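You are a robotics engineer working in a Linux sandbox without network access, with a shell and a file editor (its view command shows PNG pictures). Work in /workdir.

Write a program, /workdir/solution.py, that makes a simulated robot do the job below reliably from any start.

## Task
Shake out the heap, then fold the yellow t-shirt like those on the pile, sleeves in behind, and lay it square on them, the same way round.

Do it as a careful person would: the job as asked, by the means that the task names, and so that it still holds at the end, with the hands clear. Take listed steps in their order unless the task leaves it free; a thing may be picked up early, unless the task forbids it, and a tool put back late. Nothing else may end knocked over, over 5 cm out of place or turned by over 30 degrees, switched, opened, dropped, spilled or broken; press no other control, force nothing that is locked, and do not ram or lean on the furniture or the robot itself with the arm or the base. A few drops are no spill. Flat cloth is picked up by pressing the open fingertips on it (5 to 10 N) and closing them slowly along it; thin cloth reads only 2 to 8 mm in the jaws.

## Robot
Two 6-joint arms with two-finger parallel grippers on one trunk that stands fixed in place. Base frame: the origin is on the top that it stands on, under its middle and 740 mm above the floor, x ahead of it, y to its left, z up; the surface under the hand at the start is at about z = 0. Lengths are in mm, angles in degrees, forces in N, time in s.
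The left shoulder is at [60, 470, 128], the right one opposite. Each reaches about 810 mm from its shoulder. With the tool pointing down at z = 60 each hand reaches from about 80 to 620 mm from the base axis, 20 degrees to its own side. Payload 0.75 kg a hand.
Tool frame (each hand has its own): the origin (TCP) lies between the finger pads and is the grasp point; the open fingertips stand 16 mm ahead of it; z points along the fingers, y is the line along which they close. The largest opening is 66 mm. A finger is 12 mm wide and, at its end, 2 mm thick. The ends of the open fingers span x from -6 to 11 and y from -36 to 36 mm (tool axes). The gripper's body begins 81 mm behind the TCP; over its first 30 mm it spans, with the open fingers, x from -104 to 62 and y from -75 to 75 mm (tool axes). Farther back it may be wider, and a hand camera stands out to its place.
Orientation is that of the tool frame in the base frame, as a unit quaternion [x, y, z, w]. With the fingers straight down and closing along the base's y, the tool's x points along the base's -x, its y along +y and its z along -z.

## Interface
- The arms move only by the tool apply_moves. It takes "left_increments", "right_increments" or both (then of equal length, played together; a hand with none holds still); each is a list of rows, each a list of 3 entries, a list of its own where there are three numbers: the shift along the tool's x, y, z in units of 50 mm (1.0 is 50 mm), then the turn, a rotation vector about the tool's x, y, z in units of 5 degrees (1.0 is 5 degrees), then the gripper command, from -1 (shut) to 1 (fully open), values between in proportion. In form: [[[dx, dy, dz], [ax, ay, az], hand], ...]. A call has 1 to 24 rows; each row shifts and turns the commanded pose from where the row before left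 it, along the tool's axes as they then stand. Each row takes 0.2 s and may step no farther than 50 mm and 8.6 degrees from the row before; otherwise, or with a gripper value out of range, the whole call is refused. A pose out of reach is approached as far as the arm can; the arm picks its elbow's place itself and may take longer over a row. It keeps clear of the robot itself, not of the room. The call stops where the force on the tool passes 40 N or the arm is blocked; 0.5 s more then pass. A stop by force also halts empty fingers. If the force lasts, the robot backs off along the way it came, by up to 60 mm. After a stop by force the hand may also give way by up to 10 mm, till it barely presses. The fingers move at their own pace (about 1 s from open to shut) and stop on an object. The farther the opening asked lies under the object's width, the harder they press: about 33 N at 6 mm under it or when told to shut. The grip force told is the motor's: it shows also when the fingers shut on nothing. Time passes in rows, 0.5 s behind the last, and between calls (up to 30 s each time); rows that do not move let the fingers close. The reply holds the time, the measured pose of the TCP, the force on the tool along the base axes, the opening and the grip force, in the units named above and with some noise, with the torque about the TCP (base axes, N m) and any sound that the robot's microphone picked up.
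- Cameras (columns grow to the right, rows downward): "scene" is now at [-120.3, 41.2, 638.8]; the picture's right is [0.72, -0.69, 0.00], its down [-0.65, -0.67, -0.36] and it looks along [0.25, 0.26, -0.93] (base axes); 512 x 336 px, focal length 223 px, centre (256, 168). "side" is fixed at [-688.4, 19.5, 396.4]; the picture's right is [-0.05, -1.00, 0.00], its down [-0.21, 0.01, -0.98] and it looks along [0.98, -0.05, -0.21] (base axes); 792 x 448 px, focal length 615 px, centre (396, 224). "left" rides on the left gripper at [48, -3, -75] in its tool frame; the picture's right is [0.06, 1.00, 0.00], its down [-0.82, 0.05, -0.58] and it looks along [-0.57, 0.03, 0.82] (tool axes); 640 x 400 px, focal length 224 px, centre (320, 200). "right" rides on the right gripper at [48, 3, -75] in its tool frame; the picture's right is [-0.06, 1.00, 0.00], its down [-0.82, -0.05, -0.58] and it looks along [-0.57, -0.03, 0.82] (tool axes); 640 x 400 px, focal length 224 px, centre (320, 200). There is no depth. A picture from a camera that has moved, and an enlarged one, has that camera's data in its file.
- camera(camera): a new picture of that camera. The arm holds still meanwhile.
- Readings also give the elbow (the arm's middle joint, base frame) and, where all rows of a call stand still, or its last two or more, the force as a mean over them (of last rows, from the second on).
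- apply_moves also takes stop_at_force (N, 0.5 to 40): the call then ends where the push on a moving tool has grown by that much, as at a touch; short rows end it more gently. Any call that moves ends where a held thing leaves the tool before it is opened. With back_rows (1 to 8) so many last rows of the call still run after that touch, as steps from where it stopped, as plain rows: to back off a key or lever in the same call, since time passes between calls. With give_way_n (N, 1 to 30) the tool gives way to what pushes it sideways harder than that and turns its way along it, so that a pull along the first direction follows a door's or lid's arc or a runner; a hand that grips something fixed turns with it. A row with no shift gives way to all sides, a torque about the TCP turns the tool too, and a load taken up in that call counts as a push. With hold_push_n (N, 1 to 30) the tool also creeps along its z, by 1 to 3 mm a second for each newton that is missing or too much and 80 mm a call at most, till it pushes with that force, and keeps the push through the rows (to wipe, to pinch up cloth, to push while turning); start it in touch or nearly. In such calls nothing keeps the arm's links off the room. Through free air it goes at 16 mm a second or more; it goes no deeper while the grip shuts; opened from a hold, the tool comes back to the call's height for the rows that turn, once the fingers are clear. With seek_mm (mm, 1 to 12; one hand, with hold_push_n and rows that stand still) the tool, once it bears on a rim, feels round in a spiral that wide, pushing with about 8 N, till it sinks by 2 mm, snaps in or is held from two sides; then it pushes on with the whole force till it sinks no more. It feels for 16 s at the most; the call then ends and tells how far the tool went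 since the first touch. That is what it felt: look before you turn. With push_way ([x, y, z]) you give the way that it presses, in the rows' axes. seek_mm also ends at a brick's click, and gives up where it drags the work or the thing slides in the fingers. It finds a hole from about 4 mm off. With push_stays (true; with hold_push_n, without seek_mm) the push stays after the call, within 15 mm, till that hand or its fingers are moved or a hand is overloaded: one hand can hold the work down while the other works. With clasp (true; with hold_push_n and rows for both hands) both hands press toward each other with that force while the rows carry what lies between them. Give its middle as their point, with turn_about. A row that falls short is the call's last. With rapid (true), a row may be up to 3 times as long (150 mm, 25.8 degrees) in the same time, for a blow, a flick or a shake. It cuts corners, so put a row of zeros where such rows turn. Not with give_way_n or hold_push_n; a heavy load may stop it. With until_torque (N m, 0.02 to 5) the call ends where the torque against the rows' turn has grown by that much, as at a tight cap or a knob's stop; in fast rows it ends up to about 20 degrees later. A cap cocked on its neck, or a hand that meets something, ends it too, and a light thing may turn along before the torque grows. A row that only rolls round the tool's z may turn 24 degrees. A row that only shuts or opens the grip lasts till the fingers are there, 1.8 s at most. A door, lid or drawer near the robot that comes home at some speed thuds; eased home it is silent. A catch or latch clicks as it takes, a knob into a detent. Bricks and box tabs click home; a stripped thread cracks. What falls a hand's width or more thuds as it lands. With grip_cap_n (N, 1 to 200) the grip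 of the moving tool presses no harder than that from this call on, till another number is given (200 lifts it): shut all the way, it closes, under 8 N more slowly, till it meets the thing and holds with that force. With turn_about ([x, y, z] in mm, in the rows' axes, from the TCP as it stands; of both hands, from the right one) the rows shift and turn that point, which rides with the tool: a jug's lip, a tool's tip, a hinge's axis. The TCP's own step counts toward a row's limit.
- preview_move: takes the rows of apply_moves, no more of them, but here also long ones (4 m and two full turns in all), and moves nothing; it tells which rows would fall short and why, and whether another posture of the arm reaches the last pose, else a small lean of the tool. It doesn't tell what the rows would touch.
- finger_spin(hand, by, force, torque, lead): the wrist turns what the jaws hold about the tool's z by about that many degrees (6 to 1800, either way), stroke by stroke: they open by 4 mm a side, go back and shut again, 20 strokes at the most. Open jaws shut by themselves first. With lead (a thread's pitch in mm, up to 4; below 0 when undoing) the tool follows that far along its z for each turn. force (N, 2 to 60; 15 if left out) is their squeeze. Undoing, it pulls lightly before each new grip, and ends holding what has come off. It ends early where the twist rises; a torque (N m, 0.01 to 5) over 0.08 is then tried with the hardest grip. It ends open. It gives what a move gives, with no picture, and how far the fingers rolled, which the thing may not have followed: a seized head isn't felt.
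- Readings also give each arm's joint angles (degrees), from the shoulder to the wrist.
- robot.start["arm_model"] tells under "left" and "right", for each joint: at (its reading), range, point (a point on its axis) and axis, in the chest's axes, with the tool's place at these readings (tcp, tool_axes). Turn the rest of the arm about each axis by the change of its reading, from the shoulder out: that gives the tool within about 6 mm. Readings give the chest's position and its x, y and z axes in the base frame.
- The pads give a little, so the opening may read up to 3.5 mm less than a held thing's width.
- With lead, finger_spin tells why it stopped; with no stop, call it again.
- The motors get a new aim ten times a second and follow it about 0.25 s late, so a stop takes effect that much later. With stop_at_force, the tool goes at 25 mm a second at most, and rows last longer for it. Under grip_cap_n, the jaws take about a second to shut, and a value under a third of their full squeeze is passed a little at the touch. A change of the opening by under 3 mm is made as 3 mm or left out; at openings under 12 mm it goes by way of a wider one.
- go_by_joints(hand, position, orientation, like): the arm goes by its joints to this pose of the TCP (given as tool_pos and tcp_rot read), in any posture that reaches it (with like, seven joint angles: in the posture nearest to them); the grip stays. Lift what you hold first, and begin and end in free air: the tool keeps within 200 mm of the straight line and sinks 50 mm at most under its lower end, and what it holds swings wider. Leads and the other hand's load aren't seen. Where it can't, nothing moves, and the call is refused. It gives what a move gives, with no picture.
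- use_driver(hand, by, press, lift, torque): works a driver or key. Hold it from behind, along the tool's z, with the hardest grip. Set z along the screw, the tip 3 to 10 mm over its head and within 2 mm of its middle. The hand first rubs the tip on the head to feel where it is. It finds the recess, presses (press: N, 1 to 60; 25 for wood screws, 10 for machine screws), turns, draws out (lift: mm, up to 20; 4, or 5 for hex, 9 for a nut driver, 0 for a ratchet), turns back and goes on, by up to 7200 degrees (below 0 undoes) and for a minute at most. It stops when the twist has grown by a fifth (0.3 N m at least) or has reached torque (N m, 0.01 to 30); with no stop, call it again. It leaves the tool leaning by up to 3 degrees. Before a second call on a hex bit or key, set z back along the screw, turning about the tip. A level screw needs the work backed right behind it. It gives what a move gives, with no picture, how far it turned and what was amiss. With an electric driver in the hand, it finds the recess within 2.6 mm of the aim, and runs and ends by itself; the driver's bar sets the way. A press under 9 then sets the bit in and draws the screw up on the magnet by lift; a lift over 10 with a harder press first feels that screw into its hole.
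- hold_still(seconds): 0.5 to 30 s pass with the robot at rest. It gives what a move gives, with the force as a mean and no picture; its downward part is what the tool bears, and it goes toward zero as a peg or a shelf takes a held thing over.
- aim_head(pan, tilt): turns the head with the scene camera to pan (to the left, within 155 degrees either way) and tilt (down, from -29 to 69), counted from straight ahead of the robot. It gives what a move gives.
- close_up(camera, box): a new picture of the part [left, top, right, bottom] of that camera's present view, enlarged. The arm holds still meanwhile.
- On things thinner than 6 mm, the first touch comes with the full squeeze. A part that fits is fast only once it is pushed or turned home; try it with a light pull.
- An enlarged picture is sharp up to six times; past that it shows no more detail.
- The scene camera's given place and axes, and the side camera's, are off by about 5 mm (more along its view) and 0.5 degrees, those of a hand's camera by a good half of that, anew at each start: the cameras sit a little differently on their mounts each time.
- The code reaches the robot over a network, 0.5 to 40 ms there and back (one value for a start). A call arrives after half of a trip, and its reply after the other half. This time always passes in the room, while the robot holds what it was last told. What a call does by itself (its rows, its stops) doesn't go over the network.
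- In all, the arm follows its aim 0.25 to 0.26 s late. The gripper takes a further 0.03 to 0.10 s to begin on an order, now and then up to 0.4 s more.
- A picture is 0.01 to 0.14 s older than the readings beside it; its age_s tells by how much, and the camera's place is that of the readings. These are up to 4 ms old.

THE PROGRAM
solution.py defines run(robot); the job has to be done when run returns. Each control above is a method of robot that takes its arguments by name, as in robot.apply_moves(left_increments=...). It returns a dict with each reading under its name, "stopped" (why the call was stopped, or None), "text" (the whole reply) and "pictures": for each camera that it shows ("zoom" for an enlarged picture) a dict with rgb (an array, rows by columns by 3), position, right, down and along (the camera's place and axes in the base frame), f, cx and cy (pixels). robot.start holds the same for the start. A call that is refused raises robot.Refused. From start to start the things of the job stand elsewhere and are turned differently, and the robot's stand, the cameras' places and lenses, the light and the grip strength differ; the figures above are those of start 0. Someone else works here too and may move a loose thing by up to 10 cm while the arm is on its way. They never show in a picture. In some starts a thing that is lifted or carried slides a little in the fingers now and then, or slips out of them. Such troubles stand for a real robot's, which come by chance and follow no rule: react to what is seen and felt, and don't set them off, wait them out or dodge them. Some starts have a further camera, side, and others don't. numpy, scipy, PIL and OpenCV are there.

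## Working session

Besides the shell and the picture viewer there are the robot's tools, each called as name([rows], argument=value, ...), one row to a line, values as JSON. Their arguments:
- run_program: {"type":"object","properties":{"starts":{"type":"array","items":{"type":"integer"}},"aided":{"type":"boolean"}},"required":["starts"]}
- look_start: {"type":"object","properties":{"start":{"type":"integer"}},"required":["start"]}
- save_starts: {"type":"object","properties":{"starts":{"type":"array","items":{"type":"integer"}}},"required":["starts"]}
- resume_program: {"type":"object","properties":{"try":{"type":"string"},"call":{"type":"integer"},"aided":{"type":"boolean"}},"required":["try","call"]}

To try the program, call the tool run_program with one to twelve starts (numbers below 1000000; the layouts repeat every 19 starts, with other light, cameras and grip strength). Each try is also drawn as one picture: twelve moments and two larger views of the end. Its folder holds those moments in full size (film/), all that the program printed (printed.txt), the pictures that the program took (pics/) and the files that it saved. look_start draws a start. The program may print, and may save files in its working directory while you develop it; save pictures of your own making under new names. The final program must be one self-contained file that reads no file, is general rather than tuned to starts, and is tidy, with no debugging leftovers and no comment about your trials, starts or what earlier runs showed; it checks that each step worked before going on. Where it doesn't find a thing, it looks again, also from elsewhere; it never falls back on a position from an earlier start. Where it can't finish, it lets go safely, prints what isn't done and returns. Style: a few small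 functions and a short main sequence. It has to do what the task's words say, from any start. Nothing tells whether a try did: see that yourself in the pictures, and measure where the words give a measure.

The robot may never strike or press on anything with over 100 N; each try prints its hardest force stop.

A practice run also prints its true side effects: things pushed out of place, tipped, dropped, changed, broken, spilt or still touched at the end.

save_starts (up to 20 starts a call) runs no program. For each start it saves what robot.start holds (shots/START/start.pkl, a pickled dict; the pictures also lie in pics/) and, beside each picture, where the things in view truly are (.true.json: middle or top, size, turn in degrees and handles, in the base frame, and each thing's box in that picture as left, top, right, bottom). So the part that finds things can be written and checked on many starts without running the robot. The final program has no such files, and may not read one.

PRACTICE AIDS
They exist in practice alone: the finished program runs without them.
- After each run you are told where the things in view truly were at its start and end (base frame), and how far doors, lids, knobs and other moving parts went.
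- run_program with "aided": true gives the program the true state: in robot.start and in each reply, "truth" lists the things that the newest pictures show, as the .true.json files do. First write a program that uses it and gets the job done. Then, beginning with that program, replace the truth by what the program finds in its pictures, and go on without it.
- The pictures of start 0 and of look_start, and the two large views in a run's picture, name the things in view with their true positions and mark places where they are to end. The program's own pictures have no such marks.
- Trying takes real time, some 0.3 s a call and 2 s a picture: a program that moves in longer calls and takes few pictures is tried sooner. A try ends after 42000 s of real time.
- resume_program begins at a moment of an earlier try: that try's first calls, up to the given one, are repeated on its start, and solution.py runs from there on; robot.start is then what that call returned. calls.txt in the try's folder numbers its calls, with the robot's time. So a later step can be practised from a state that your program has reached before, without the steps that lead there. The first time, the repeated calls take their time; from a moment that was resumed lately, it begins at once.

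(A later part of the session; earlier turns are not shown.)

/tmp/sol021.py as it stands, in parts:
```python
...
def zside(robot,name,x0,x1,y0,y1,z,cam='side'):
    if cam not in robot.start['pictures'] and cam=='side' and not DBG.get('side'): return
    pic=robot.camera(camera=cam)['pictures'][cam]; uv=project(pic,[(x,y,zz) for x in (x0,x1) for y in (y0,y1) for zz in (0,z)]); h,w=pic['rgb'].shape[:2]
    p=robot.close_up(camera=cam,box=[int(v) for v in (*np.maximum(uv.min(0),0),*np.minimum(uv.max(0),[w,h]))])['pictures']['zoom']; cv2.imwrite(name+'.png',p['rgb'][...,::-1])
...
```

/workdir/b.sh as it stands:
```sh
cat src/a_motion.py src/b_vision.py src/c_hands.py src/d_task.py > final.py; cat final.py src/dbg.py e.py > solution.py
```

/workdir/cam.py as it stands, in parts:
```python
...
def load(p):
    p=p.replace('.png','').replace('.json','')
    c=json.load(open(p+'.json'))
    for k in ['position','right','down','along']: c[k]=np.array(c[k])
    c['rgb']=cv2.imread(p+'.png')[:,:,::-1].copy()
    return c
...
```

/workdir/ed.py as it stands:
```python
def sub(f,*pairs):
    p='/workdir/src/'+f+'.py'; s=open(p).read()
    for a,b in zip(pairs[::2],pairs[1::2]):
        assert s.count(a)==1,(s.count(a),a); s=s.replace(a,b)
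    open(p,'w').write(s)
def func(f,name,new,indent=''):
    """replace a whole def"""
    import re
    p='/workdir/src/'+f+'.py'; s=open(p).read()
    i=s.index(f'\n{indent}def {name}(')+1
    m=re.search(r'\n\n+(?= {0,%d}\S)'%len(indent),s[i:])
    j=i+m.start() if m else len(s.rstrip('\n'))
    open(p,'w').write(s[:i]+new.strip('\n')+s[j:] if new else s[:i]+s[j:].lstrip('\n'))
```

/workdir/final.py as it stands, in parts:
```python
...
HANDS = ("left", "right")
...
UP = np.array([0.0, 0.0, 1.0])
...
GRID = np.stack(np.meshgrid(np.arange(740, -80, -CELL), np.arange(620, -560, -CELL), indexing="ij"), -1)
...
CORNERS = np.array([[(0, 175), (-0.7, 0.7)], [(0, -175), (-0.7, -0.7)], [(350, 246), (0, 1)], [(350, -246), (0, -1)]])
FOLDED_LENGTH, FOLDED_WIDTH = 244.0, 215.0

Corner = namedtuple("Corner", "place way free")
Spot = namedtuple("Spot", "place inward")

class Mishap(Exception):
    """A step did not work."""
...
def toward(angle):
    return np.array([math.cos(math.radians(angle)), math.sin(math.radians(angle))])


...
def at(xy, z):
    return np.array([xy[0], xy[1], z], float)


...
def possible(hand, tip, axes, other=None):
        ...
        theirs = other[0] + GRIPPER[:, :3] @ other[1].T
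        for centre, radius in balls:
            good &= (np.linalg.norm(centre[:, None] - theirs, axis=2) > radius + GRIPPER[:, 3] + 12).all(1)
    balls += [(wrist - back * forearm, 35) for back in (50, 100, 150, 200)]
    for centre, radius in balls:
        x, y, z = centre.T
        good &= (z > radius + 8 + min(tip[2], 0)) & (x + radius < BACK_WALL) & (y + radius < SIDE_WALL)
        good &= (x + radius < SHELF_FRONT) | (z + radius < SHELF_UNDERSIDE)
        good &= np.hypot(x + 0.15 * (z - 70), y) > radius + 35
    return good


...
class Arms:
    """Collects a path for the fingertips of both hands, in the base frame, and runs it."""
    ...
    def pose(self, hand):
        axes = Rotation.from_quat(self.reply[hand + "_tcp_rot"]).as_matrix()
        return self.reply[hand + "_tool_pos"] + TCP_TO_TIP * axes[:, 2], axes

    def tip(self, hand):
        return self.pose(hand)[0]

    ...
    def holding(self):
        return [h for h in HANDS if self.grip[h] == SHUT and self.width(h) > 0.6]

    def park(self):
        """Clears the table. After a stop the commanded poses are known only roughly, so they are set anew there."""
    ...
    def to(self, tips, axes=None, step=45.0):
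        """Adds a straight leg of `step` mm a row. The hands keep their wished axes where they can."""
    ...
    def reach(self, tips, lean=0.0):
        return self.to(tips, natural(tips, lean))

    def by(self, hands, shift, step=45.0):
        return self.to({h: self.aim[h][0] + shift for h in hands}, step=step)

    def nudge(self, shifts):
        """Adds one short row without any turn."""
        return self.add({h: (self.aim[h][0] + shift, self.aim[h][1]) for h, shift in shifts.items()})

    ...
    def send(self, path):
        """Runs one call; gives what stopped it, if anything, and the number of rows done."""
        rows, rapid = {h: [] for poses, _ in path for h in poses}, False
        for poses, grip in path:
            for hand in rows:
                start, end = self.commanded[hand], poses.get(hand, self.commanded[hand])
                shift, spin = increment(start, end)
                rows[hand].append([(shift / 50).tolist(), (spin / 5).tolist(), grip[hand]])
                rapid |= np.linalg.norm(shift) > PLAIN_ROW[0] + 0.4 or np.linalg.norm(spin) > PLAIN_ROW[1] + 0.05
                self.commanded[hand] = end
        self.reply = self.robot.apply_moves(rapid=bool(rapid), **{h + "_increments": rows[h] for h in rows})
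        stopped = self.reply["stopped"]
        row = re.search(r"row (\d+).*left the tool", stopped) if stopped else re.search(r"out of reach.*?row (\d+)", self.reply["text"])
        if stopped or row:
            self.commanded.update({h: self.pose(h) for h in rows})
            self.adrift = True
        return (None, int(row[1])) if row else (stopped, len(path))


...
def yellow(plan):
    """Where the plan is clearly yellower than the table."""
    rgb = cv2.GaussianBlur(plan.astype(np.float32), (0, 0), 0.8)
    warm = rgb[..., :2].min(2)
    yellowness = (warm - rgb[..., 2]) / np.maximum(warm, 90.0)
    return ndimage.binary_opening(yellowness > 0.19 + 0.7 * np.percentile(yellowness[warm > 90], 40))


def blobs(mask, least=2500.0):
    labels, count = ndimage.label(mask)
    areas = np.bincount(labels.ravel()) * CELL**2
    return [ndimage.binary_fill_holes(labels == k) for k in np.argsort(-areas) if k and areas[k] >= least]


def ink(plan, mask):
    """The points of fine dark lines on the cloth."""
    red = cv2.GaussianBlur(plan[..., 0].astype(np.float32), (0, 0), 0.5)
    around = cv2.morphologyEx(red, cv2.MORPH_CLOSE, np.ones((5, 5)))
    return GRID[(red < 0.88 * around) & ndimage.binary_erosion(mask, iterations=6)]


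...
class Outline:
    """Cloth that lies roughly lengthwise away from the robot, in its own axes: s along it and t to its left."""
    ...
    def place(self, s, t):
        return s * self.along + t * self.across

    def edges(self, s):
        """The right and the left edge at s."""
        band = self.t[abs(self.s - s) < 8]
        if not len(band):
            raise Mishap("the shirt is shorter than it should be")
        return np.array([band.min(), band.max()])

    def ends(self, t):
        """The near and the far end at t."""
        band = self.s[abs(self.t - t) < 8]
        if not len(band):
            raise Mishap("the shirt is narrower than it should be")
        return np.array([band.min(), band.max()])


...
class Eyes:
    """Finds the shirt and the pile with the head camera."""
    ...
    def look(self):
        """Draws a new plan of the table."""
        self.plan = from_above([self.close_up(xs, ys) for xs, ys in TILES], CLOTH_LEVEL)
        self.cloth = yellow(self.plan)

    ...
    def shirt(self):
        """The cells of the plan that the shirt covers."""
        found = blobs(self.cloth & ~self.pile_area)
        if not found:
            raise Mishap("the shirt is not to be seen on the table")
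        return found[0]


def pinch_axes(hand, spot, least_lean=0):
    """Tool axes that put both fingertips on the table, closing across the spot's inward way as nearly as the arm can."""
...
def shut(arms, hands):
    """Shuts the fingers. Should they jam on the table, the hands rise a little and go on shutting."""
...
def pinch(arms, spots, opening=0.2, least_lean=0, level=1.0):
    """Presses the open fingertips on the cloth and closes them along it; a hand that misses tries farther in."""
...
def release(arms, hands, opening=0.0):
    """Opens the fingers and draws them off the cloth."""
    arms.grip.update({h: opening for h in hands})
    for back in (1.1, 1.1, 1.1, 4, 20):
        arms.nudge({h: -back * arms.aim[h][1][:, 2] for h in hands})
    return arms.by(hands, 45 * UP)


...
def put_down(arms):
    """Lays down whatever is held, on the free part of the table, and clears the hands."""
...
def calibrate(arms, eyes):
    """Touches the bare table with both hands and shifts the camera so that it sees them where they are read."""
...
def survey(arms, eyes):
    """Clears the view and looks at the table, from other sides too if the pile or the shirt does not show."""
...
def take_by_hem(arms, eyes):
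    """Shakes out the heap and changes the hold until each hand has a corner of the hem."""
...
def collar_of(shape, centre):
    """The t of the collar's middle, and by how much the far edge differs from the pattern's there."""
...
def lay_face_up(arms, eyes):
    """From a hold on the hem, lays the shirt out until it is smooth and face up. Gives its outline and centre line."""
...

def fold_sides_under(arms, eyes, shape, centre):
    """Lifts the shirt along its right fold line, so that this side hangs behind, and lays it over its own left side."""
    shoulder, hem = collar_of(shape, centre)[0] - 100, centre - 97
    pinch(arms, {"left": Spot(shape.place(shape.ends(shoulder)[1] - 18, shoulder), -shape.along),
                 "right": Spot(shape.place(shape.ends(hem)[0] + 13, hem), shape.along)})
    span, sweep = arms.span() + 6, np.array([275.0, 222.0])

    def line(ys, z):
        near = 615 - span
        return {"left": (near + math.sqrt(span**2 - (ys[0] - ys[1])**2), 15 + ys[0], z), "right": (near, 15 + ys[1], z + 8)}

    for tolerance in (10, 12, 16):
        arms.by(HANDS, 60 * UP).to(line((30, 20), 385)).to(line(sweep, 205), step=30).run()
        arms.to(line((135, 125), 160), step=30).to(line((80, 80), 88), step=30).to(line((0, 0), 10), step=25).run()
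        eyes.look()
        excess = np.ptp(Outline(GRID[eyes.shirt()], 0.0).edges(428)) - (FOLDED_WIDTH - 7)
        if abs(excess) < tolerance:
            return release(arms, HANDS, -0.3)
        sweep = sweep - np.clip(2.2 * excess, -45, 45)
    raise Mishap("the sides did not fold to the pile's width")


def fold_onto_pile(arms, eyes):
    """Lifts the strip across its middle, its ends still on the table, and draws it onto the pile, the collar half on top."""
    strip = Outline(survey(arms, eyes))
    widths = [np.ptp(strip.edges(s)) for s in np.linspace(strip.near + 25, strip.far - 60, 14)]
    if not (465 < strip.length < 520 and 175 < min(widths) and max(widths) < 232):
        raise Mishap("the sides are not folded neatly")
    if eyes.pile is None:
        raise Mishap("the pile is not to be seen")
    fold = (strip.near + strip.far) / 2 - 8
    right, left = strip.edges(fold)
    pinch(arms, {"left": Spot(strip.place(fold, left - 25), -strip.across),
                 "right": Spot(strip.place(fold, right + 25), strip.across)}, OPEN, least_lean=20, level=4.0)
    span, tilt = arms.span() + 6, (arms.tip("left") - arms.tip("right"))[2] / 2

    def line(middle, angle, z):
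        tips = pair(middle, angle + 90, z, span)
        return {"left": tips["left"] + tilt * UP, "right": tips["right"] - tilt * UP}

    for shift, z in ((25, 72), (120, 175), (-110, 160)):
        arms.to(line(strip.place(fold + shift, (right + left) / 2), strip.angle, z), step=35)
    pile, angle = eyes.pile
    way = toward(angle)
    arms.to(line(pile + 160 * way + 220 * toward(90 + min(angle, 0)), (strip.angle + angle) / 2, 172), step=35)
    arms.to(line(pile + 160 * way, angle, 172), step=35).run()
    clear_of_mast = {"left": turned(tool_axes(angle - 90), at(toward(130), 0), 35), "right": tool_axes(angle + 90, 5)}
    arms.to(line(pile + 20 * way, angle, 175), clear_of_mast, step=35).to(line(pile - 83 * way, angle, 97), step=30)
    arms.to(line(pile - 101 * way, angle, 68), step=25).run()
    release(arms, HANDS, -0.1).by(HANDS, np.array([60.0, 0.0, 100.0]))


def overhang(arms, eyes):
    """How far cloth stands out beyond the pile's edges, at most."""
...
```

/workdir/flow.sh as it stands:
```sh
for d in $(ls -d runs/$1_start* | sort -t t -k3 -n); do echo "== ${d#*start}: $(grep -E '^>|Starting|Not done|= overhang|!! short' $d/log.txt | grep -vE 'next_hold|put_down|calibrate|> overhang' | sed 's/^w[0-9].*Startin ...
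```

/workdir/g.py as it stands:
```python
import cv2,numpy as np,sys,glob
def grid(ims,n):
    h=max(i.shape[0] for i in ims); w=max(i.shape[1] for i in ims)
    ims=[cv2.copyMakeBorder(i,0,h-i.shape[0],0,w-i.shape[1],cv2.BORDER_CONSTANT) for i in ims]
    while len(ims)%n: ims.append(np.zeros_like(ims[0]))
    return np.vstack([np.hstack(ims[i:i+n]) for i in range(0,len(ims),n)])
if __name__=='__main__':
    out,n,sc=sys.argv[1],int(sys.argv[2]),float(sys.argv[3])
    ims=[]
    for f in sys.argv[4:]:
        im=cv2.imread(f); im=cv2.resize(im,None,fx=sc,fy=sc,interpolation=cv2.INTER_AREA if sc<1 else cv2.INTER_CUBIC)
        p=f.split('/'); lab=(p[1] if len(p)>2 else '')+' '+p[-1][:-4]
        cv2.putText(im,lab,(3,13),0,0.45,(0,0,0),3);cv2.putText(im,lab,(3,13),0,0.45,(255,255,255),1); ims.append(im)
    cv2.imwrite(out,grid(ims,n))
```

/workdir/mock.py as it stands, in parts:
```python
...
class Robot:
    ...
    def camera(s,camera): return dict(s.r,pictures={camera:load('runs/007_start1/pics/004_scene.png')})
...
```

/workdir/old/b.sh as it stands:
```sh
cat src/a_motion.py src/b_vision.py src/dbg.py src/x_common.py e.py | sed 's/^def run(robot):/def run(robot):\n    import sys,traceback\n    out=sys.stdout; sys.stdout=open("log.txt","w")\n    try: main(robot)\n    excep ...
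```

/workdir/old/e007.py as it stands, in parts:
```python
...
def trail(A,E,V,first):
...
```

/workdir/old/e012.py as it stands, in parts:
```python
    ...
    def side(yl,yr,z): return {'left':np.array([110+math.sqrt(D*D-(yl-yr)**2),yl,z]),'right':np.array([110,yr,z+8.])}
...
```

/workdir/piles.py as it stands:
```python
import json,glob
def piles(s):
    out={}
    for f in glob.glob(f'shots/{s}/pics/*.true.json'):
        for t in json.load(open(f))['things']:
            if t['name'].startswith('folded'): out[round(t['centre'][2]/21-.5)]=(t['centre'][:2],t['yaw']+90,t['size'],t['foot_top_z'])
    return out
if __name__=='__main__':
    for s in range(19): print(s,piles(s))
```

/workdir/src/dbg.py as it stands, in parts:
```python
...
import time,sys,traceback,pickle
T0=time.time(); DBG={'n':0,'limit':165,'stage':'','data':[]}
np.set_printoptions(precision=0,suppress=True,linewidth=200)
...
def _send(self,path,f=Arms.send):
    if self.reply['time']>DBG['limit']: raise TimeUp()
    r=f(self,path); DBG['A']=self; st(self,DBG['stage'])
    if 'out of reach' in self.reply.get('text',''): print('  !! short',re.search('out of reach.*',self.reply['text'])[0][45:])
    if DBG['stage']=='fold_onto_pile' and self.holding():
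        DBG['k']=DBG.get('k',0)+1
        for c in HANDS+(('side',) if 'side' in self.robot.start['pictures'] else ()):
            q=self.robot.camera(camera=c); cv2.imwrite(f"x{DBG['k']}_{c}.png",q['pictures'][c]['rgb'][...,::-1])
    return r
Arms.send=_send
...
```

```bash
cd /workdir; cat > inkv.py <<'E'
import sys,glob,pickle
from final import *
from g import grid
ims=[]
for d in sorted(glob.glob(f'runs/{sys.argv[1]}_start*'),key=lambda d:int(d.split('start')[-1])):
    for o in [o for o in pickle.load(open(d+'/data.pkl','rb')) if 'overhang' in o['name'] or 'misfit' in o['name']]:
        pl=cv2.imread(f"{d}/{o['name']}.png"); rgb=pl[...,::-1].copy(); m=blobs(yellow(rgb))[0]
        ij=((GRID[0,0]-ink(rgb,m))/2).astype(int); pl[ij[:,0],ij[:,1]]=(255,0,0)
        i,j=((GRID[0,0]-o['pile'][0]*1.08)/2).astype(int); pl=cv2.copyMakeBorder(pl,0,60,0,0,0)
        ims.append(cv2.resize(pl[i-90:i+90,j-90:j+90],None,fx=1.6,fy=1.6,interpolation=cv2.INTER_NEAREST))
cv2.imwrite('v/a.png',grid(ims,4))
E
python3 inkv.py 021
```

```text
(no output)
```

View /workdir/v/a.png

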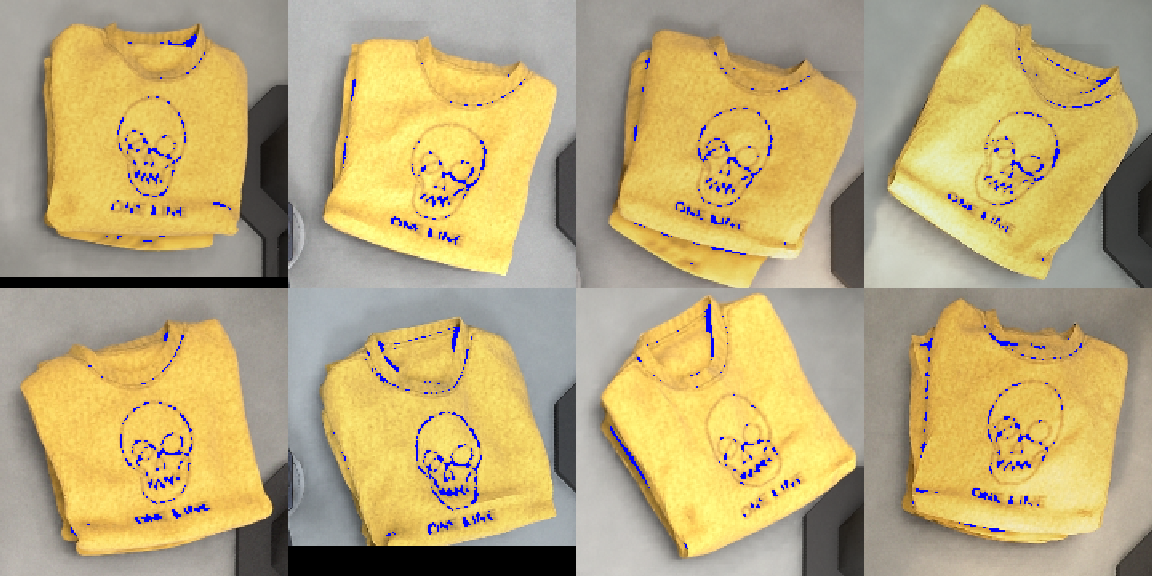

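```bash
cd /workdir && python3 - <<'E'
from ed import *
sub('a_motion','''> radius + 35
''','''> radius + np.where(z < 125, 48, 35)
''',
'''        rows, rapid = {h: [] for poses, _ in path for h in poses}, False
''','''        rows, rapid, passed = {h: [] for poses, _ in path for h in poses}, False, []
''',
'''                self.commanded[hand] = end
''','''                self.commanded[hand] = end
            passed.append(dict(self.commanded))
''',
'''        if stopped or row:
            self.commanded.update({h: self.pose(h) for h in rows})
            self.adrift = True
''','''        if row:
            self.commanded = passed[int(row[1]) - 1]
        for hand in rows:
            if stopped or hand + " hand out of reach" in self.reply["text"]:
                self.commanded[hand], self.adrift = self.pose(hand), True
''',
'''    def nudge(self, shifts):''','''    def carry(self, tips, axes=None):
        """Runs one leg, aiming beyond its end by as much as the soft arms now trail."""
        self.to({h: tip + np.clip(self.aim[h][0] - self.tip(h), -15, 15) for h, tip in tips.items()}, axes, 32).run()

    def nudge(self, shifts):''')
func('d_task','fold_sides_under','''
def fold_sides_under(arms, eyes, shape, centre):
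    """Lifts the shirt along its right fold line, so that this side hangs behind, and lays it over its own left side."""
    shoulder, hem = collar_of(shape, centre)[0] - 96, centre - 96
    pinch(arms, {"left": Spot(shape.place(shape.ends(shoulder)[1] - 18, shoulder), -shape.along),
                 "right": Spot(shape.place(shape.ends(hem)[0] + 13, hem), shape.along)})
    span, sweep = arms.span() + 6, np.array([247.0, 197.0])

    def line(ys, z):
        near = 615 - span
        return {"left": (near + math.sqrt(span**2 - (ys[0] - ys[1])**2), 15 + ys[0], z), "right": (near, 15 + ys[1], z + 8)}

    for tolerance in (10, 12, 16):
        arms.by(HANDS, 60 * UP).to(line(sweep - (243, 197), 385)).to(line(sweep, 205), step=30).run()
        arms.to(line((122, 112), 155), step=30).to(line((72, 72), 85), step=30).to(line((0, 0), 10), step=25).run()
        eyes.look()
        excess = np.ptp(Outline(GRID[eyes.shirt()], 0.0).edges(428)) - STRIP_WIDTH
        if abs(excess) < tolerance:
            return release(arms, HANDS, -0.3)
        sweep = sweep - np.clip(2 * excess, -45, 45)
    raise Mishap("the sides did not fold to the pile's width")
''')
sub('a_motion','FOLDED_LENGTH, FOLDED_WIDTH = 244.0, 215.0\n','''FOLDED_LENGTH, FOLDED_WIDTH = 244.0, 215.0
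# The sides are folded in a little farther than that, as they spread again when the shirt is lifted.
STRIP_WIDTH = 199.0
''')
sub('d_task','''    arms.to(line(pile + 160 * way + 220 * toward(90 + min(angle, 0)), (strip.angle + angle) / 2, 172), step=35)
    arms.to(line(pile + 160 * way, angle, 172), step=35).run()
''','''    arms.to(line(pile + 170 * way + 220 * toward(90 + min(angle, 0)), (strip.angle + angle) / 2, 172), step=35)
    arms.to(line(pile + 170 * way, angle, 172), step=35).run()
''','''    arms.to(line(pile + 20 * way, angle, 175), clear_of_mast, step=35).to(line(pile - 83 * way, angle, 97), step=30)
    arms.to(line(pile - 101 * way, angle, 68), step=25).run()
''','''    for shift, z in OVER_PILE:
        arms.carry(line(pile + shift * way, angle, z), clear_of_mast)
''','''175 < min(widths) and max(widths) < 232''','''160 < min(widths) and max(widths) < 225''',
'''/ 2 - 8
''','''/ 2 - 7
''',
'''def run(robot):''','''def take_back(arms, eyes):
    """Lifts the shirt off the pile by its top layers, with the fingertips above the shirts beneath it."""
    pile, angle = eyes.pile
    spot = Spot(pile + 50 * toward(angle), toward(angle + 90))
    axes = {"right": pinch_axes("right", spot)}
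    for z in (54, 47, 40, 33):
        arms.grip["right"] = 0.4
        arms.to({"right": at(spot.place, 120)}, axes).run()
        arms.carry({"right": at(spot.place, z)})
        shut(arms, ["right"])
        arms.by(["right"], 30 * UP).run()
        if arms.holding():
            return arms.reach({"right": at(pile + 150 * toward(angle), 480)}, 30).run()
    raise Mishap("the shirt could not be taken off the pile again")


def run(robot):''')
sub('a_motion','''Corner = namedtuple''','''OVER_PILE = ((85, 168), (30, 200), (-25, 170), (-84, 97), (-103, 66))

Corner = namedtuple''')
sub('dbg',"'limit':165","'limit':290",
'''        for c in HANDS+(('side',) if 'side' in self.robot.start['pictures'] else ()):
            q=self.robot.camera(camera=c); cv2.imwrite(f"x{DBG['k']}_{c}.png",q['pictures'][c]['rgb'][...,::-1])
''','''        for c in ('scene',)+(('side',) if 'side' in self.robot.start['pictures'] else ()):
            q=self.robot.camera(camera=c); cv2.imwrite(f"x{DBG['k']:02d}_{c}.png",q['pictures'][c]['rgb'][...,::-1])
        DBG['data'].append(dict(name=f"x{DBG['k']:02d}",truth=q.get('truth'),tips={h:self.tip(h) for h in HANDS},pile=DBG['E'].pile))
''',"if DBG['stage']=='fold_onto_pile' and self.holding():","if DBG['stage'] in('fold_onto_pile','take_back') and self.holding():")
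E
cat > e.py <<'E'
def main(robot):
    global OVER_PILE
    arms, eyes = Arms(robot), Eyes(robot)
    arms.park(); calibrate(arms, eyes); n=int(abs(robot.start['left_tool_pos'][0])*10)%2; done=0
    for _ in range(6):
        try:
            take_by_hem(arms, eyes)
            fold_sides_under(arms, eyes, *lay_face_up(arms, eyes))
            n+=1; done+=1
            OVER_PILE=[((85,168),(30,200),(-25,170),(-84,97),(-103,66)),((85,162),(30,170),(-30,150),(-86,92),(-103,66))][n%2]; print('> VAR',n%2)
            fold_onto_pile(arms, eyes)
            overhang(arms, eyes); c=eyes.pile[0]
            zside(robot,f'end{done}_side',c[0]-170,c[0]+170,c[1]-170,c[1]+170,100)
            if done==2: return
            take_back(arms, eyes); put_down(arms)
            if arms.reply['time']>200: survey(arms,eyes); return
        except Mishap as mishap:
            print(f"Starting over: {mishap}.")
            put_down(arms)
E
sh b.sh; for p in 0 1 7 13 17 18; do timeout 100 python3 mock2.py $p >/dev/null 2>&1; echo "== $p $(grep -c 'no posture' /tmp/mk/log.txt)"; grep -E 'no posture|Error|Starting' /tmp/mk/log.txt | sort | uniq -c | head -5; done; sed -n '/VAR/,/> pick_up/p' /tmp/mk/log.txt | sed 's/real=[0-9]* //; s/^ *//; s/ F([^)]*) w=[0-9.]* g=[0-9]*//g' | cut -c1-130| head -34 | tail -24
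```

```text
== 0 0
== 1 0
== 7 0
== 13 0
== 17 0
== 18 0
fold_onto_pile t=145.8 | l (344,-157,162) e(0,0,0) ln=44 | r (316,-317,162) e(0,0,0) ln=5
fold_onto_pile t=146.7 | l (290,-148,170) e(0,0,0) ln=39 | r (262,-307,170) e(0,0,0) ln=5
fold_onto_pile t=147.6 | l (231,-138,150) e(0,0,0) ln=34 | r (203,-297,150) e(0,0,0) ln=5
fold_onto_pile t=148.7 | l (176,-128,92) e(0,0,0) ln=35 | r (148,-287,92) e(0,0,0) ln=5
fold_onto_pile t=149.4 | l (159,-125,66) e(0,0,0) ln=35 | r (131,-284,66) e(0,0,0) ln=5
> overhang t= 149.4
overhang t=154.3 | l (350,440,215) e(0,0,0) ln=0 | r (330,-400,185) e(0,0,0) ln=0
LOOK p11_overhang [[[56 166 3] [141 183 20] [145 61 1.00] [75 239 1.00]] [221 114 3] 0.17 132]
= overhang 10
> take_back t= 154.3
take_back t=156.6 | l (350,440,215) e(0,0,0) ln=0 | r (296,-231,120) e(0,0,0) ln=0
take_back t=157.7 | l (350,440,215) e(0,0,0) ln=0 | r (296,-231,54) e(0,0,0) ln=0
take_back t=159.2 | l (350,440,215) e(0,0,0) ln=0 | r (296,-231,53) e(0,0,0) ln=0
take_back t=159.9 | l (350,440,215) e(0,0,0) ln=0 | r (296,-231,83) e(0,0,0) ln=0
take_back t=162.4 | l (350,440,215) e(0,0,0) ln=0 | r (394,-248,480) e(0,0,0) ln=59
> put_down t= 162.4
put_down t=164.5 | l (350,440,215) e(0,0,0) ln=0 | r (394,-248,480) e(0,0,0) ln=59
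put_down t=169.8 | l (350,440,215) e(0,0,0) ln=0 | r (478,98,74) e(0,0,0) ln=42
put_down t=170.5 | l (350,440,215) e(0,0,0) ln=0 | r (500,100,35) e(0,0,0) ln=39
put_down t=174.8 | l (350,440,215) e(0,0,0) ln=0 | r (330,-400,185) e(0,0,0) ln=0
> pick_up t= 174.8
w428:206 > VAR 0
> fold_onto_pile t= 237.5
fold_onto_pile t=241.8 | l (350,440,215) e(0,0,0) ln=0 | r (330,-400,185) e(0,0,0) ln=0
```

run_program(starts=[6,10,12,13,14,15,16,21,23,26,28,36], aided=true)

```text
start 6: the program ran to its end; ended at 291 s after 239 calls; force stops 1, the hardest at 44 N; side effects: none; picture: runs/026_start6/film.png
truly, at the start (base frame, mm): yellow t-shirt middle [121.0, 148.0, 36.0], its own corners (two of the hem, then the upper outer ends) [[194.0, 144.0, 3.0], [109.0, 127.0, 20.0], [105.0, 249.0, 1.0], [175.0, 71.0, 1.0]], the middle of its top edge [29.0, 196.0, 3.0], 17% lying open; folded yellow t-shirt middle [124.0, -218.0, 31.0], turned -101.0 degrees; folded yellow t-shirt middle [133.0, -222.0, 10.0], turned -103.0 degrees
truly, at the end (base frame, mm): yellow t-shirt middle [297.0, 217.0, 13.0], its own corners (two of the hem, then the upper outer ends) [[64.0, 330.0, 2.0], [160.0, 225.0, 2.0], [422.0, -7.0, 2.0], [352.0, 244.0, 1.0]], the middle of its top edge [483.0, 234.0, 2.0], 44% lying open; folded yellow t-shirt middle [123.0, -218.0, 31.0], turned -101.0 degrees; folded yellow t-shirt middle [133.0, -222.0, 10.0], turned -103.0 degrees
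G['limit']: raise TimeUp()
                                        ^^^^^^^^^^^^^^
<run_path>.TimeUp

start 10: the program ran to its end; ended at 294 s after 259 calls; force stops 0; side effects: none; picture: runs/026_start10/film.png
truly, at the start (base frame, mm): yellow t-shirt middle [121.0, 148.0, 36.0], its own corners (two of the hem, then the upper outer ends) [[194.0, 144.0, 3.0], [109.0, 127.0, 20.0], [105.0, 249.0, 1.0], [175.0, 71.0, 1.0]], the middle of its top edge [29.0, 196.0, 3.0], 17% lying open; folded yellow t-shirt middle [191.0, -227.0, 31.0], turned -89.0 degrees; folded yellow t-shirt middle [199.0, -222.0, 10.0], turned -91.0 degrees
truly, at the end (base frame, mm): yellow t-shirt middle [183.0, -220.0, 53.0], its own corners (two of the hem, then the upper outer ends) [[287.0, -150.0, 47.0], [295.0, -270.0, 49.0], [240.0, -181.0, 52.0], [234.0, -226.0, 46.0]], the middle of its top edge [308.0, -204.0, 42.0], 29% lying open; folded yellow t-shirt middle [191.0, -227.0, 31.0], turned -89.0 degrees; folded yellow t-shirt middle [199.0, -222.0, 10.0], turned -91.0 degrees

start 12: the program ran to its end; ended at 290 s after 225 calls; force stops 0; side effects: class tee is still touched; picture: runs/026_start12/film.png
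truly, at the start (base frame, mm): yellow t-shirt middle [121.0, 148.0, 36.0], its own corners (two of the hem, then the upper outer ends) [[194.0, 144.0, 3.0], [109.0, 127.0, 20.0], [105.0, 249.0, 1.0], [175.0, 71.0, 1.0]], the middle of its top edge [29.0, 196.0, 3.0], 17% lying open; folded yellow t-shirt middle [99.0, -213.0, 31.0], turned -74.0 degrees; folded yellow t-shirt middle [109.0, -200.0, 10.0], turned -76.0 degrees
truly, at the end (base frame, mm): yellow t-shirt middle [352.0, 130.0, 5.0], its own corners (two of the hem, then the upper outer ends) [[84.0, 289.0, 2.0], [103.0, -32.0, 14.0], [460.0, -53.0, 5.0], [445.0, 380.0, 6.0]], the middle of its top edge [569.0, 133.0, 2.0], 91% lying open; folded yellow t-shirt middle [109.0, -200.0, 10.0], turned -76.0 degrees; folded yellow t-shirt middle [99.0, -213.0, 31.0], turned -74.0 degrees
G['limit']: raise TimeUp()
                                        ^^^^^^^^^^^^^^
<run_path>.TimeUp

start 13: the program ran to its end; ended at 293 s after 240 calls; force stops 0; side effects: class tee is still touched; picture: runs/026_start13/film.png
truly, at the start (base frame, mm): yellow t-shirt middle [121.0, 148.0, 36.0], its own corners (two of the hem, then the upper outer ends) [[194.0, 144.0, 3.0], [109.0, 127.0, 20.0], [105.0, 249.0, 1.0], [175.0, 71.0, 1.0]], the middle of its top edge [29.0, 196.0, 3.0], 17% lying open; folded yellow t-shirt middle [78.0, -207.0, 31.0], turned -92.0 degrees
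truly, at the end (base frame, mm): yellow t-shirt middle [400.0, 113.0, 7.0], its own corners (two of the hem, then the upper outer ends) [[141.0, 180.0, 2.0], [147.0, 69.0, 2.0], [526.0, 191.0, 10.0], [508.0, 53.0, 1.0]], the middle of its top edge [617.0, 105.0, 2.0], 52% lying open; folded yellow t-shirt middle [86.0, -205.0, 10.0], turned -94.0 degrees; folded yellow t-shirt middle [77.0, -207.0, 31.0], turned -92.0 degrees
G['limit']: raise TimeUp()
                                        ^^^^^^^^^^^^^^
<run_path>.TimeUp

start 14: the program ran to its end; ended at 295 s after 223 calls; force stops 0; side effects: none; picture: runs/026_start14/film.png
truly, at the start (base frame, mm): yellow t-shirt middle [121.0, 148.0, 36.0], its own corners (two of the hem, then the upper outer ends) [[194.0, 144.0, 3.0], [109.0, 127.0, 20.0], [105.0, 249.0, 1.0], [175.0, 71.0, 1.0]], the middle of its top edge [29.0, 196.0, 3.0], 17% lying open; folded yellow t-shirt middle [208.0, -207.0, 31.0], turned -90.0 degrees; folded yellow t-shirt middle [217.0, -204.0, 10.0], turned -92.0 degrees
truly, at the end (base frame, mm): yellow t-shirt middle [525.0, 220.0, 16.0], its own corners (two of the hem, then the upper outer ends) [[451.0, 53.0, 2.0], [510.0, -7.0, 2.0], [469.0, 204.0, 8.0], [596.0, 388.0, 32.0]], the middle of its top edge [481.0, 325.0, 13.0], 37% lying open; folded yellow t-shirt middle [182.0, -210.0, 31.0], turned -97.0 degrees; folded yellow t-shirt middle [217.0, -204.0, 10.0], turned -92.0 degrees
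G['limit']: raise TimeUp()
                                        ^^^^^^^^^^^^^^
<run_path>.TimeUp

start 15: the program ran to its end; ended at 222 s after 189 calls; force stops 0; side effects: none; picture: runs/026_start15/film.png
truly, at the start (base frame, mm): yellow t-shirt middle [121.0, 148.0, 36.0], its own corners (two of the hem, then the upper outer ends) [[194.0, 144.0, 3.0], [109.0, 127.0, 20.0], [105.0, 249.0, 1.0], [175.0, 71.0, 1.0]], the middle of its top edge [29.0, 196.0, 3.0], 17% lying open; folded yellow t-shirt middle [201.0, -215.0, 31.0], turned -91.0 degrees; folded yellow t-shirt middle [210.0, -213.0, 10.0], turned -94.0 degrees
truly, at the end (base frame, mm): yellow t-shirt middle [375.0, 107.0, 21.0], its own corners (two of the hem, then the upper outer ends) [[180.0, 171.0, 2.0], [188.0, 121.0, 2.0], [336.0, 10.0, 1.0], [410.0, 145.0, 1.0]], the middle of its top edge [445.0, 93.0, 10.0], 27% lying open; folded yellow t-shirt middle [201.0, -215.0, 31.0], turned -91.0 degrees; folded yellow t-shirt middle [210.0, -213.0, 10.0], turned -94.0 degrees

start 16: the program ran to its end; ended at 295 s after 228 calls; force stops 0; side effects: class tee is still touched; picture: runs/026_start16/film.png
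truly, at the start (base frame, mm): yellow t-shirt middle [121.0, 148.0, 36.0], its own corners (two of the hem, then the upper outer ends) [[194.0, 144.0, 3.0], [109.0, 127.0, 20.0], [105.0, 249.0, 1.0], [175.0, 71.0, 1.0]], the middle of its top edge [29.0, 196.0, 3.0], 17% lying open; folded yellow t-shirt middle [135.0, -215.0, 31.0], turned -97.0 degrees; folded yellow t-shirt middle [144.0, -218.0, 10.0], turned -99.0 degrees
truly, at the end (base frame, mm): yellow t-shirt middle [281.0, 67.0, 204.0], its own corners (two of the hem, then the upper outer ends) [[240.0, -171.0, 297.0], [313.0, 38.0, 63.0], [315.0, 336.0, 322.0], [266.0, -99.0, 56.0]], the middle of its top edge [326.0, 176.0, 89.0], 16% lying open; folded yellow t-shirt middle [135.0, -215.0, 31.0], turned -97.0 degrees; folded yellow t-shirt middle [144.0, -218.0, 10.0], turned -99.0 degrees
G['limit']: raise TimeUp()
                                        ^^^^^^^^^^^^^^
<run_path>.TimeUp

start 21: the program ran to its end; ended at 268 s after 245 calls; force stops 0; side effects: none; picture: runs/026_start21/film.png
truly, at the start (base frame, mm): yellow t-shirt middle [129.0, 162.0, 36.0], its own corners (two of the hem, then the upper outer ends) [[56.0, 166.0, 3.0], [141.0, 183.0, 20.0], [145.0, 61.0, 1.0], [75.0, 239.0, 1.0]], the middle of its top edge [221.0, 114.0, 3.0], 17% lying open; folded yellow t-shirt middle [236.0, -209.0, 31.0], turned -103.0 degrees; folded yellow t-shirt middle [246.0, -212.0, 10.0], turned -105.0 degrees
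truly, at the end (base frame, mm): yellow t-shirt middle [219.0, -204.0, 54.0], its own corners (two of the hem, then the upper outer ends) [[341.0, -126.0, 47.0], [304.0, -255.0, 51.0], [290.0, -184.0, 58.0], [278.0, -209.0, 47.0]], the middle of its top edge [341.0, -245.0, 43.0], 31% lying open; folded yellow t-shirt middle [236.0, -209.0, 31.0], turned -103.0 degrees; folded yellow t-shirt middle [246.0, -212.0, 10.0], turned -105.0 degrees
truly, parts that move: brown card box right side turns from 90 (shut) to 0 (open) degrees: 0 at the start, 0 to 0 on the way, 0 at the end; brown card box right front ear turns from 90 (shut) to 0 (open) degrees: -0 at the start, -0 to -0 on the way, -0 at the end; brown card box left side turns from 90 (shut) to 0 (open) degrees: 0 at the start, 0 to 0 on the way, 0 at the end; brown card box front wall turns from 90 (shut) to 0 (open) degrees: -0 at the start, -0 to -0 on the way, -0 at the end; brown card box wall top turns from 90 (shut) to 0 (open) degrees: -0 at the start, -0 to -0 on the way, -0 at the end; brown card box inner wall turns from 90 (shut) to 0 (open) degrees: 0 at the start, 0 to 0 on the way, 0 at the end

start 23: the program ran to its end; ended at 292 s after 200 calls; force stops 0; side effects: class tee is still touched; picture: runs/026_start23/film.png
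truly, at the start (base frame, mm): yellow t-shirt middle [121.0, 148.0, 36.0], its own corners (two of the hem, then the upper outer ends) [[194.0, 144.0, 3.0], [109.0, 127.0, 20.0], [105.0, 249.0, 1.0], [175.0, 71.0, 1.0]], the middle of its top edge [29.0, 196.0, 3.0], 17% lying open; folded yellow t-shirt middle [161.0, -214.0, 31.0], turned -104.0 degrees; folded yellow t-shirt middle [171.0, -216.0, 10.0], turned -107.0 degrees
truly, at the end (base frame, mm): yellow t-shirt middle [147.0, 13.0, 202.0], its own corners (two of the hem, then the upper outer ends) [[156.0, 43.0, 502.0], [117.0, 39.0, 213.0], [104.0, -44.0, 1.0], [204.0, 47.0, 120.0]], the middle of its top edge [118.0, -8.0, 31.0], 9% lying open; folded yellow t-shirt middle [161.0, -214.0, 31.0], turned -104.0 degrees; folded yellow t-shirt middle [171.0, -216.0, 10.0], turned -107.0 degrees
G['limit']: raise TimeUp()
                                        ^^^^^^^^^^^^^^
<run_path>.TimeUp

start 26: the program ran to its end; ended at 296 s after 218 calls; force stops 1, the hardest at 40 N; side effects: none; picture: runs/026_start26/film.png
truly, at the start (base frame, mm): yellow t-shirt middle [121.0, 148.0, 36.0], its own corners (two of the hem, then the upper outer ends) [[194.0, 144.0, 3.0], [109.0, 127.0, 20.0], [105.0, 249.0, 1.0], [175.0, 71.0, 1.0]], the middle of its top edge [29.0, 196.0, 3.0], 17% lying open; folded yellow t-shirt middle [134.0, -231.0, 31.0], turned -116.0 degrees; folded yellow t-shirt middle [144.0, -226.0, 10.0], turned -118.0 degrees
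truly, at the end (base frame, mm): yellow t-shirt middle [304.0, 119.0, 6.0], its own corners (two of the hem, then the upper outer ends) [[56.0, 216.0, 2.0], [96.0, -59.0, 3.0], [457.0, -26.0, 16.0], [437.0, 293.0, 25.0]], the middle of its top edge [523.0, 121.0, 2.0], 83% lying open; folded yellow t-shirt middle [133.0, -230.0, 31.0], turned -116.0 degrees; folded yellow t-shirt middle [144.0, -226.0, 10.0], turned -118.0 degrees
truly, parts that move: brown card box right side turns from 90 (shut) to 0 (open) degrees: 0 at the start, 0 to 0 on the way, 0 at the end; brown card box right front ear turns from 90 (shut) to 0 (open) degrees: -0 at the start, -0 to -0 on the way, -0 at the end; brown card box left side turns from 90 (shut) to 0 (open) degrees: 0 at the start, 0 to 0 on the way, 0 at the end; brown card box front wall turns from 90 (shut) to 0 (open) degrees: -0 at the start, -0 to -0 on the way, -0 at the end; brown card box wall top turns from 90 (shut) to 0 (open) degrees: -0 at the start, -0 to -0 on the way, -0 at the end; brown card box inner wall turns from 90 (shut) to 0 (open) degrees: 0 at the start, 0 to 0 on the way, 0 at the end
G['limit']: raise TimeUp()
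                                        ^^^^^^^^^^^^^^
<run_path>.TimeUp

start 28: the program ran to its end; ended at 204 s after 183 calls; force stops 0; side effects: none; picture: runs/026_start28/film.png
truly, at the start (base frame, mm): yellow t-shirt middle [121.0, 148.0, 36.0], its own corners (two of the hem, then the upper outer ends) [[194.0, 144.0, 3.0], [109.0, 127.0, 20.0], [105.0, 249.0, 1.0], [175.0, 71.0, 1.0]], the middle of its top edge [29.0, 196.0, 3.0], 17% lying open; folded yellow t-shirt middle [183.0, -229.0, 31.0], turned -95.0 degrees; folded yellow t-shirt middle [192.0, -230.0, 10.0], turned -97.0 degrees
truly, at the end (base frame, mm): yellow t-shirt middle [393.0, 103.0, 22.0], its own corners (two of the hem, then the upper outer ends) [[247.0, 103.0, 2.0], [343.0, 96.0, 1.0], [493.0, 99.0, 27.0], [440.0, 168.0, 7.0]], the middle of its top edge [445.0, 62.0, 6.0], 23% lying open; folded yellow t-shirt middle [183.0, -229.0, 31.0], turned -95.0 degrees; folded yellow t-shirt middle [192.0, -230.0, 10.0], turned -97.0 degrees

start 36: the program ran to its end; ended at 272 s after 238 calls; force stops 0; side effects: class tee is still touched; picture: runs/026_start36/film.png
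truly, at the start (base frame, mm): yellow t-shirt middle [129.0, 112.0, 36.0], its own corners (two of the hem, then the upper outer ends) [[56.0, 116.0, 3.0], [141.0, 133.0, 20.0], [145.0, 11.0, 1.0], [75.0, 189.0, 1.0]], the middle of its top edge [221.0, 64.0, 3.0], 17% lying open; folded yellow t-shirt middle [188.0, -246.0, 31.0], turned -62.0 degrees; folded yellow t-shirt middle [188.0, -244.0, 10.0], turned -62.0 degrees
truly, at the end (base frame, mm): yellow t-shirt middle [170.0, -252.0, 56.0], its own corners (two of the hem, then the upper outer ends) [[235.0, -171.0, 45.0], [268.0, -221.0, 44.0], [198.0, -206.0, 59.0], [220.0, -262.0, 52.0]], the middle of its top edge [293.0, -189.0, 44.0], 29% lying open; folded yellow t-shirt middle [183.0, -250.0, 31.0], turned -63.0 degrees; folded yellow t-shirt middle [188.0, -244.0, 10.0], turned -62.0 degrees
truly, parts that move: brown card box right side turns from 90 (shut) to 0 (open) degrees: 0 at the start, 0 to 0 on the way, 0 at the end; brown card box right front ear turns from 90 (shut) to 0 (open) degrees: -0 at the start, -0 to -0 on the way, -0 at the end; brown card box front wall turns from 90 (shut) to 0 (open) degrees: -0 at the start, -0 to -0 on the way, -0 at the end; brown card box wall top turns from 90 (shut) to 0 (open) degrees: -0 at the start, -0 to -0 on the way, -0 at the end; brown card box left side turns from 90 (shut) to 0 (open) degrees: 0 at the start, 0 to 0 on the way, 0 at the end; brown card box inner wall turns from 90 (shut) to 0 (open) degrees: 0 at the start, 0 to 0 on the way, 0 at the end; brown card box left front ear turns from 90 (shut) to 0 (open) degrees: -0 at the start, -0 to -0 on the way, -0 at the end
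```

```bash
cd /workdir; sh flow.sh 026; python3 ev.py 026 | sed 's/array//g; s/\. / /g; s/\.\]/]/g; s/  */ /g'
```

```text
== 6: pick_up@8 ends@17 drape@48 LAY@64 U@80 X@94   = overhang 15 take_back@123 pick_up@144 ends@151 drape@166 ends@184 drape@199 LAY@215 swap@238 !! a corner of the shirt is not where it should be. pick_up@281 !! stopped in row 11 (left hand): the arm was blocked (upper arm on so pick_up@289 
== 10: pick_up@8 ends@18 drape@49 LAY@65 U@81 X@95   = overhang 15 take_back@125 pick_up@160 ends@166 drape@182 ends@201 drape@216 LAY@232 U@249 X@263   = overhang 9 
== 12: pick_up@9 ends@19 drape@50 LAY@67 U@83 X@97   = overhang 20 take_back@127 pick_up@163 ends@169 drape@184 ends@202 drape@218 ends@236 drape@252 LAY@268 U@284 
== 13: pick_up@7 ends@17 drape@50 LAY@73 U@89 X@111   = overhang 22 take_back@140 pick_up@161 ends@166 drape@182 ends@200 drape@215 drape@230 LAY@247 U@262 X@284 
== 14: pick_up@8 ends@18 drape@51 ends@71 drape@85 drape@100 LAY@117 U@133 X@147   = overhang 31 take_back@177 pick_up@198 ends@205 drape@220 !! the shirt slipped out of the fingers. pick_up@239 ends@245 drape@279 
== 15: pick_up@8 ends@17 drape@49 ends@68 drape@83 ends@101 drape@116 LAY@132 U@147 X@161   = overhang 21 take_back@190 
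== 16: pick_up@8 ends@18 drape@51 drape@66 LAY@83 U@98 X@113   = overhang 27 take_back@142 pick_up@164 ends@179 drape@193 ends@211 drape@228 LAY@244 !! the shirt slipped out of the fingers. pick_up@268 ends@275 drape@289 
== 21: pick_up@8 ends@17 drape@49 LAY@65 U@80 X@95   = overhang 23 take_back@123 pick_up@144 ends@150 drape@166 drape@182 LAY@199 U@215 X@237   = overhang 19 
== 23: pick_up@8 ends@17 drape@49 LAY@69 !! the shirt slipped out of the fingers. pick_up@88 !! the fingers did not catch the cloth. pick_up@105 ends@117 drape@133 ends@152 drape@167 ends@185 drape@200 ends@219 drape@234 ends@252 drape@268 ends@286 
== 26: pick_up@8 ends@18 drape@50 LAY@66 U@83 X@97   = overhang 21 take_back@128 pick_up@151 ends@159 drape@174 ends@192 drape@206 LAY@223 swap@243 !! stopped in row 16 (right hand): the force on the tool passed its li pick_up@295 
== 28: pick_up@8 ends@18 drape@50 ends@68 drape@82 drape@98 LAY@114 U@130 X@152   = overhang 16 take_back@181 
== 36: pick_up@9 ends@19 drape@52 LAY@69 U@84 X@99   = overhang 18 take_back@131 pick_up@153 ends@160 drape@176 drape@191 LAY@208 U@225 X@239   = overhang 24 
026 6 seen [8 1] moved (([-1., -0]), 0.0) NR,FR,FL,NL [-104 -105] [ 114 -109] [114 103] [-114 88] neck [124 1] 37.0 hem [102 76] [106 -33] top 74.0 ctr [ 1 -4]
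026 10 seen [6 3] moved (([0., 0]), 0.0) NR,FR,FL,NL [-117 -101] [107 -97] [ 86 120] [-127 100] neck [114 14] 43.0 hem [85 77] [ 97 -24] top 74.0 ctr [-14 6]
026 10 seen [6 3] moved (([0., 0]), 0.0) NR,FR,FL,NL [-112 -93] [110 -97] [ 96 117] [-118 100] neck [117 21] 42.0 hem [97 75] [103 -45] top 78.0 ctr [-8 7]
026 12 seen [2 2] moved (([0., 0]), 0.0) NR,FR,FL,NL [-111 -111] [113 -93] [ 85 129] [-134 95] neck [114 17] 43.0 hem [74 90] [102 -45] top 77.0 ctr [-16 8]
026 13 seen [ -7 -10] moved (([-1., -0]), 0.0) NR,FR,FL,NL [-126 -108] [ 101 -119] [ 67 119] [-133 89] neck [112 -17] 43.0 hem [84 79] [ 91 -66] top 72.0 ctr [-18 -10]
026 14 seen [ 1 -0] moved (([-26., -3]), -7.0) NR,FR,FL,NL [-127 -95] [ 84 -115] [ 98 112] [-127 100] neck [107 -1] 42.0 hem [87 67] [ 96 -48] top 74.0 ctr [-17 5]
026 15 seen [-1 2] moved (([0., 0]), 0.0) NR,FR,FL,NL [-112 -93] [ 98 -117] [100 119] [-115 102] neck [120 -12] 40.0 hem [ 99 106] [104 -37] top 77.0 ctr [-4 6]
026 16 seen [-9 -8] moved (([0., 0]), 0.0) NR,FR,FL,NL [-124 -112] [ 96 -120] [95 93] [-134 81] neck [113 -18] 43.0 hem [80 69] [ 88 -64] top 73.0 ctr [-19 -12]
026 21 seen [-2 -2] moved (([0., 0]), 0.0) NR,FR,FL,NL [-111 -109] [ 87 -116] [ 82 130] [-123 100] neck [104 -19] 45.0 hem [ 85 119] [ 93 -29] top 84.0 ctr [-16 1]
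026 21 seen [-2 -2] moved (([0., 0]), 0.0) NR,FR,FL,NL [-129 -103] [ 94 -123] [ 69 131] [-127 98] neck [110 -11] 43.0 hem [ 84 104] [ 77 -30] top 74.0 ctr [-18 1]
026 26 seen [-1 -3] moved (([-1., 0]), 0.0) NR,FR,FL,NL [-140 -91] [ 90 -127] [ 98 103] [-123 92] neck [111 2] 43.0 hem [104 76] [ 72 -63] top 73.0 ctr [-16 -6]
026 28 seen [-2 -4] moved (([0., 0]), 0.0) NR,FR,FL,NL [-131 -105] [ 74 -116] [ 84 115] [-127 101] neck [114 -23] 54.0 hem [71 79] [72 -2] top 88.0 ctr [-24 10]
026 36 seen [-6 -1] moved (([-1., 0]), 0.0) NR,FR,FL,NL [-104 -111] [ 90 -90] [81 91] [-127 85] neck [109 5] 43.0 hem [72 43] [80 -4] top 83.0 ctr [-22 5]
026 36 seen [-6 -1] moved (([-6., -1]), -1.0) NR,FR,FL,NL [-112 -100] [ 90 -102] [104 77] [-127 94] neck [119 1] 44.0 hem [77 44] [ 82 -15] top 90.0 ctr [-19 3]
```

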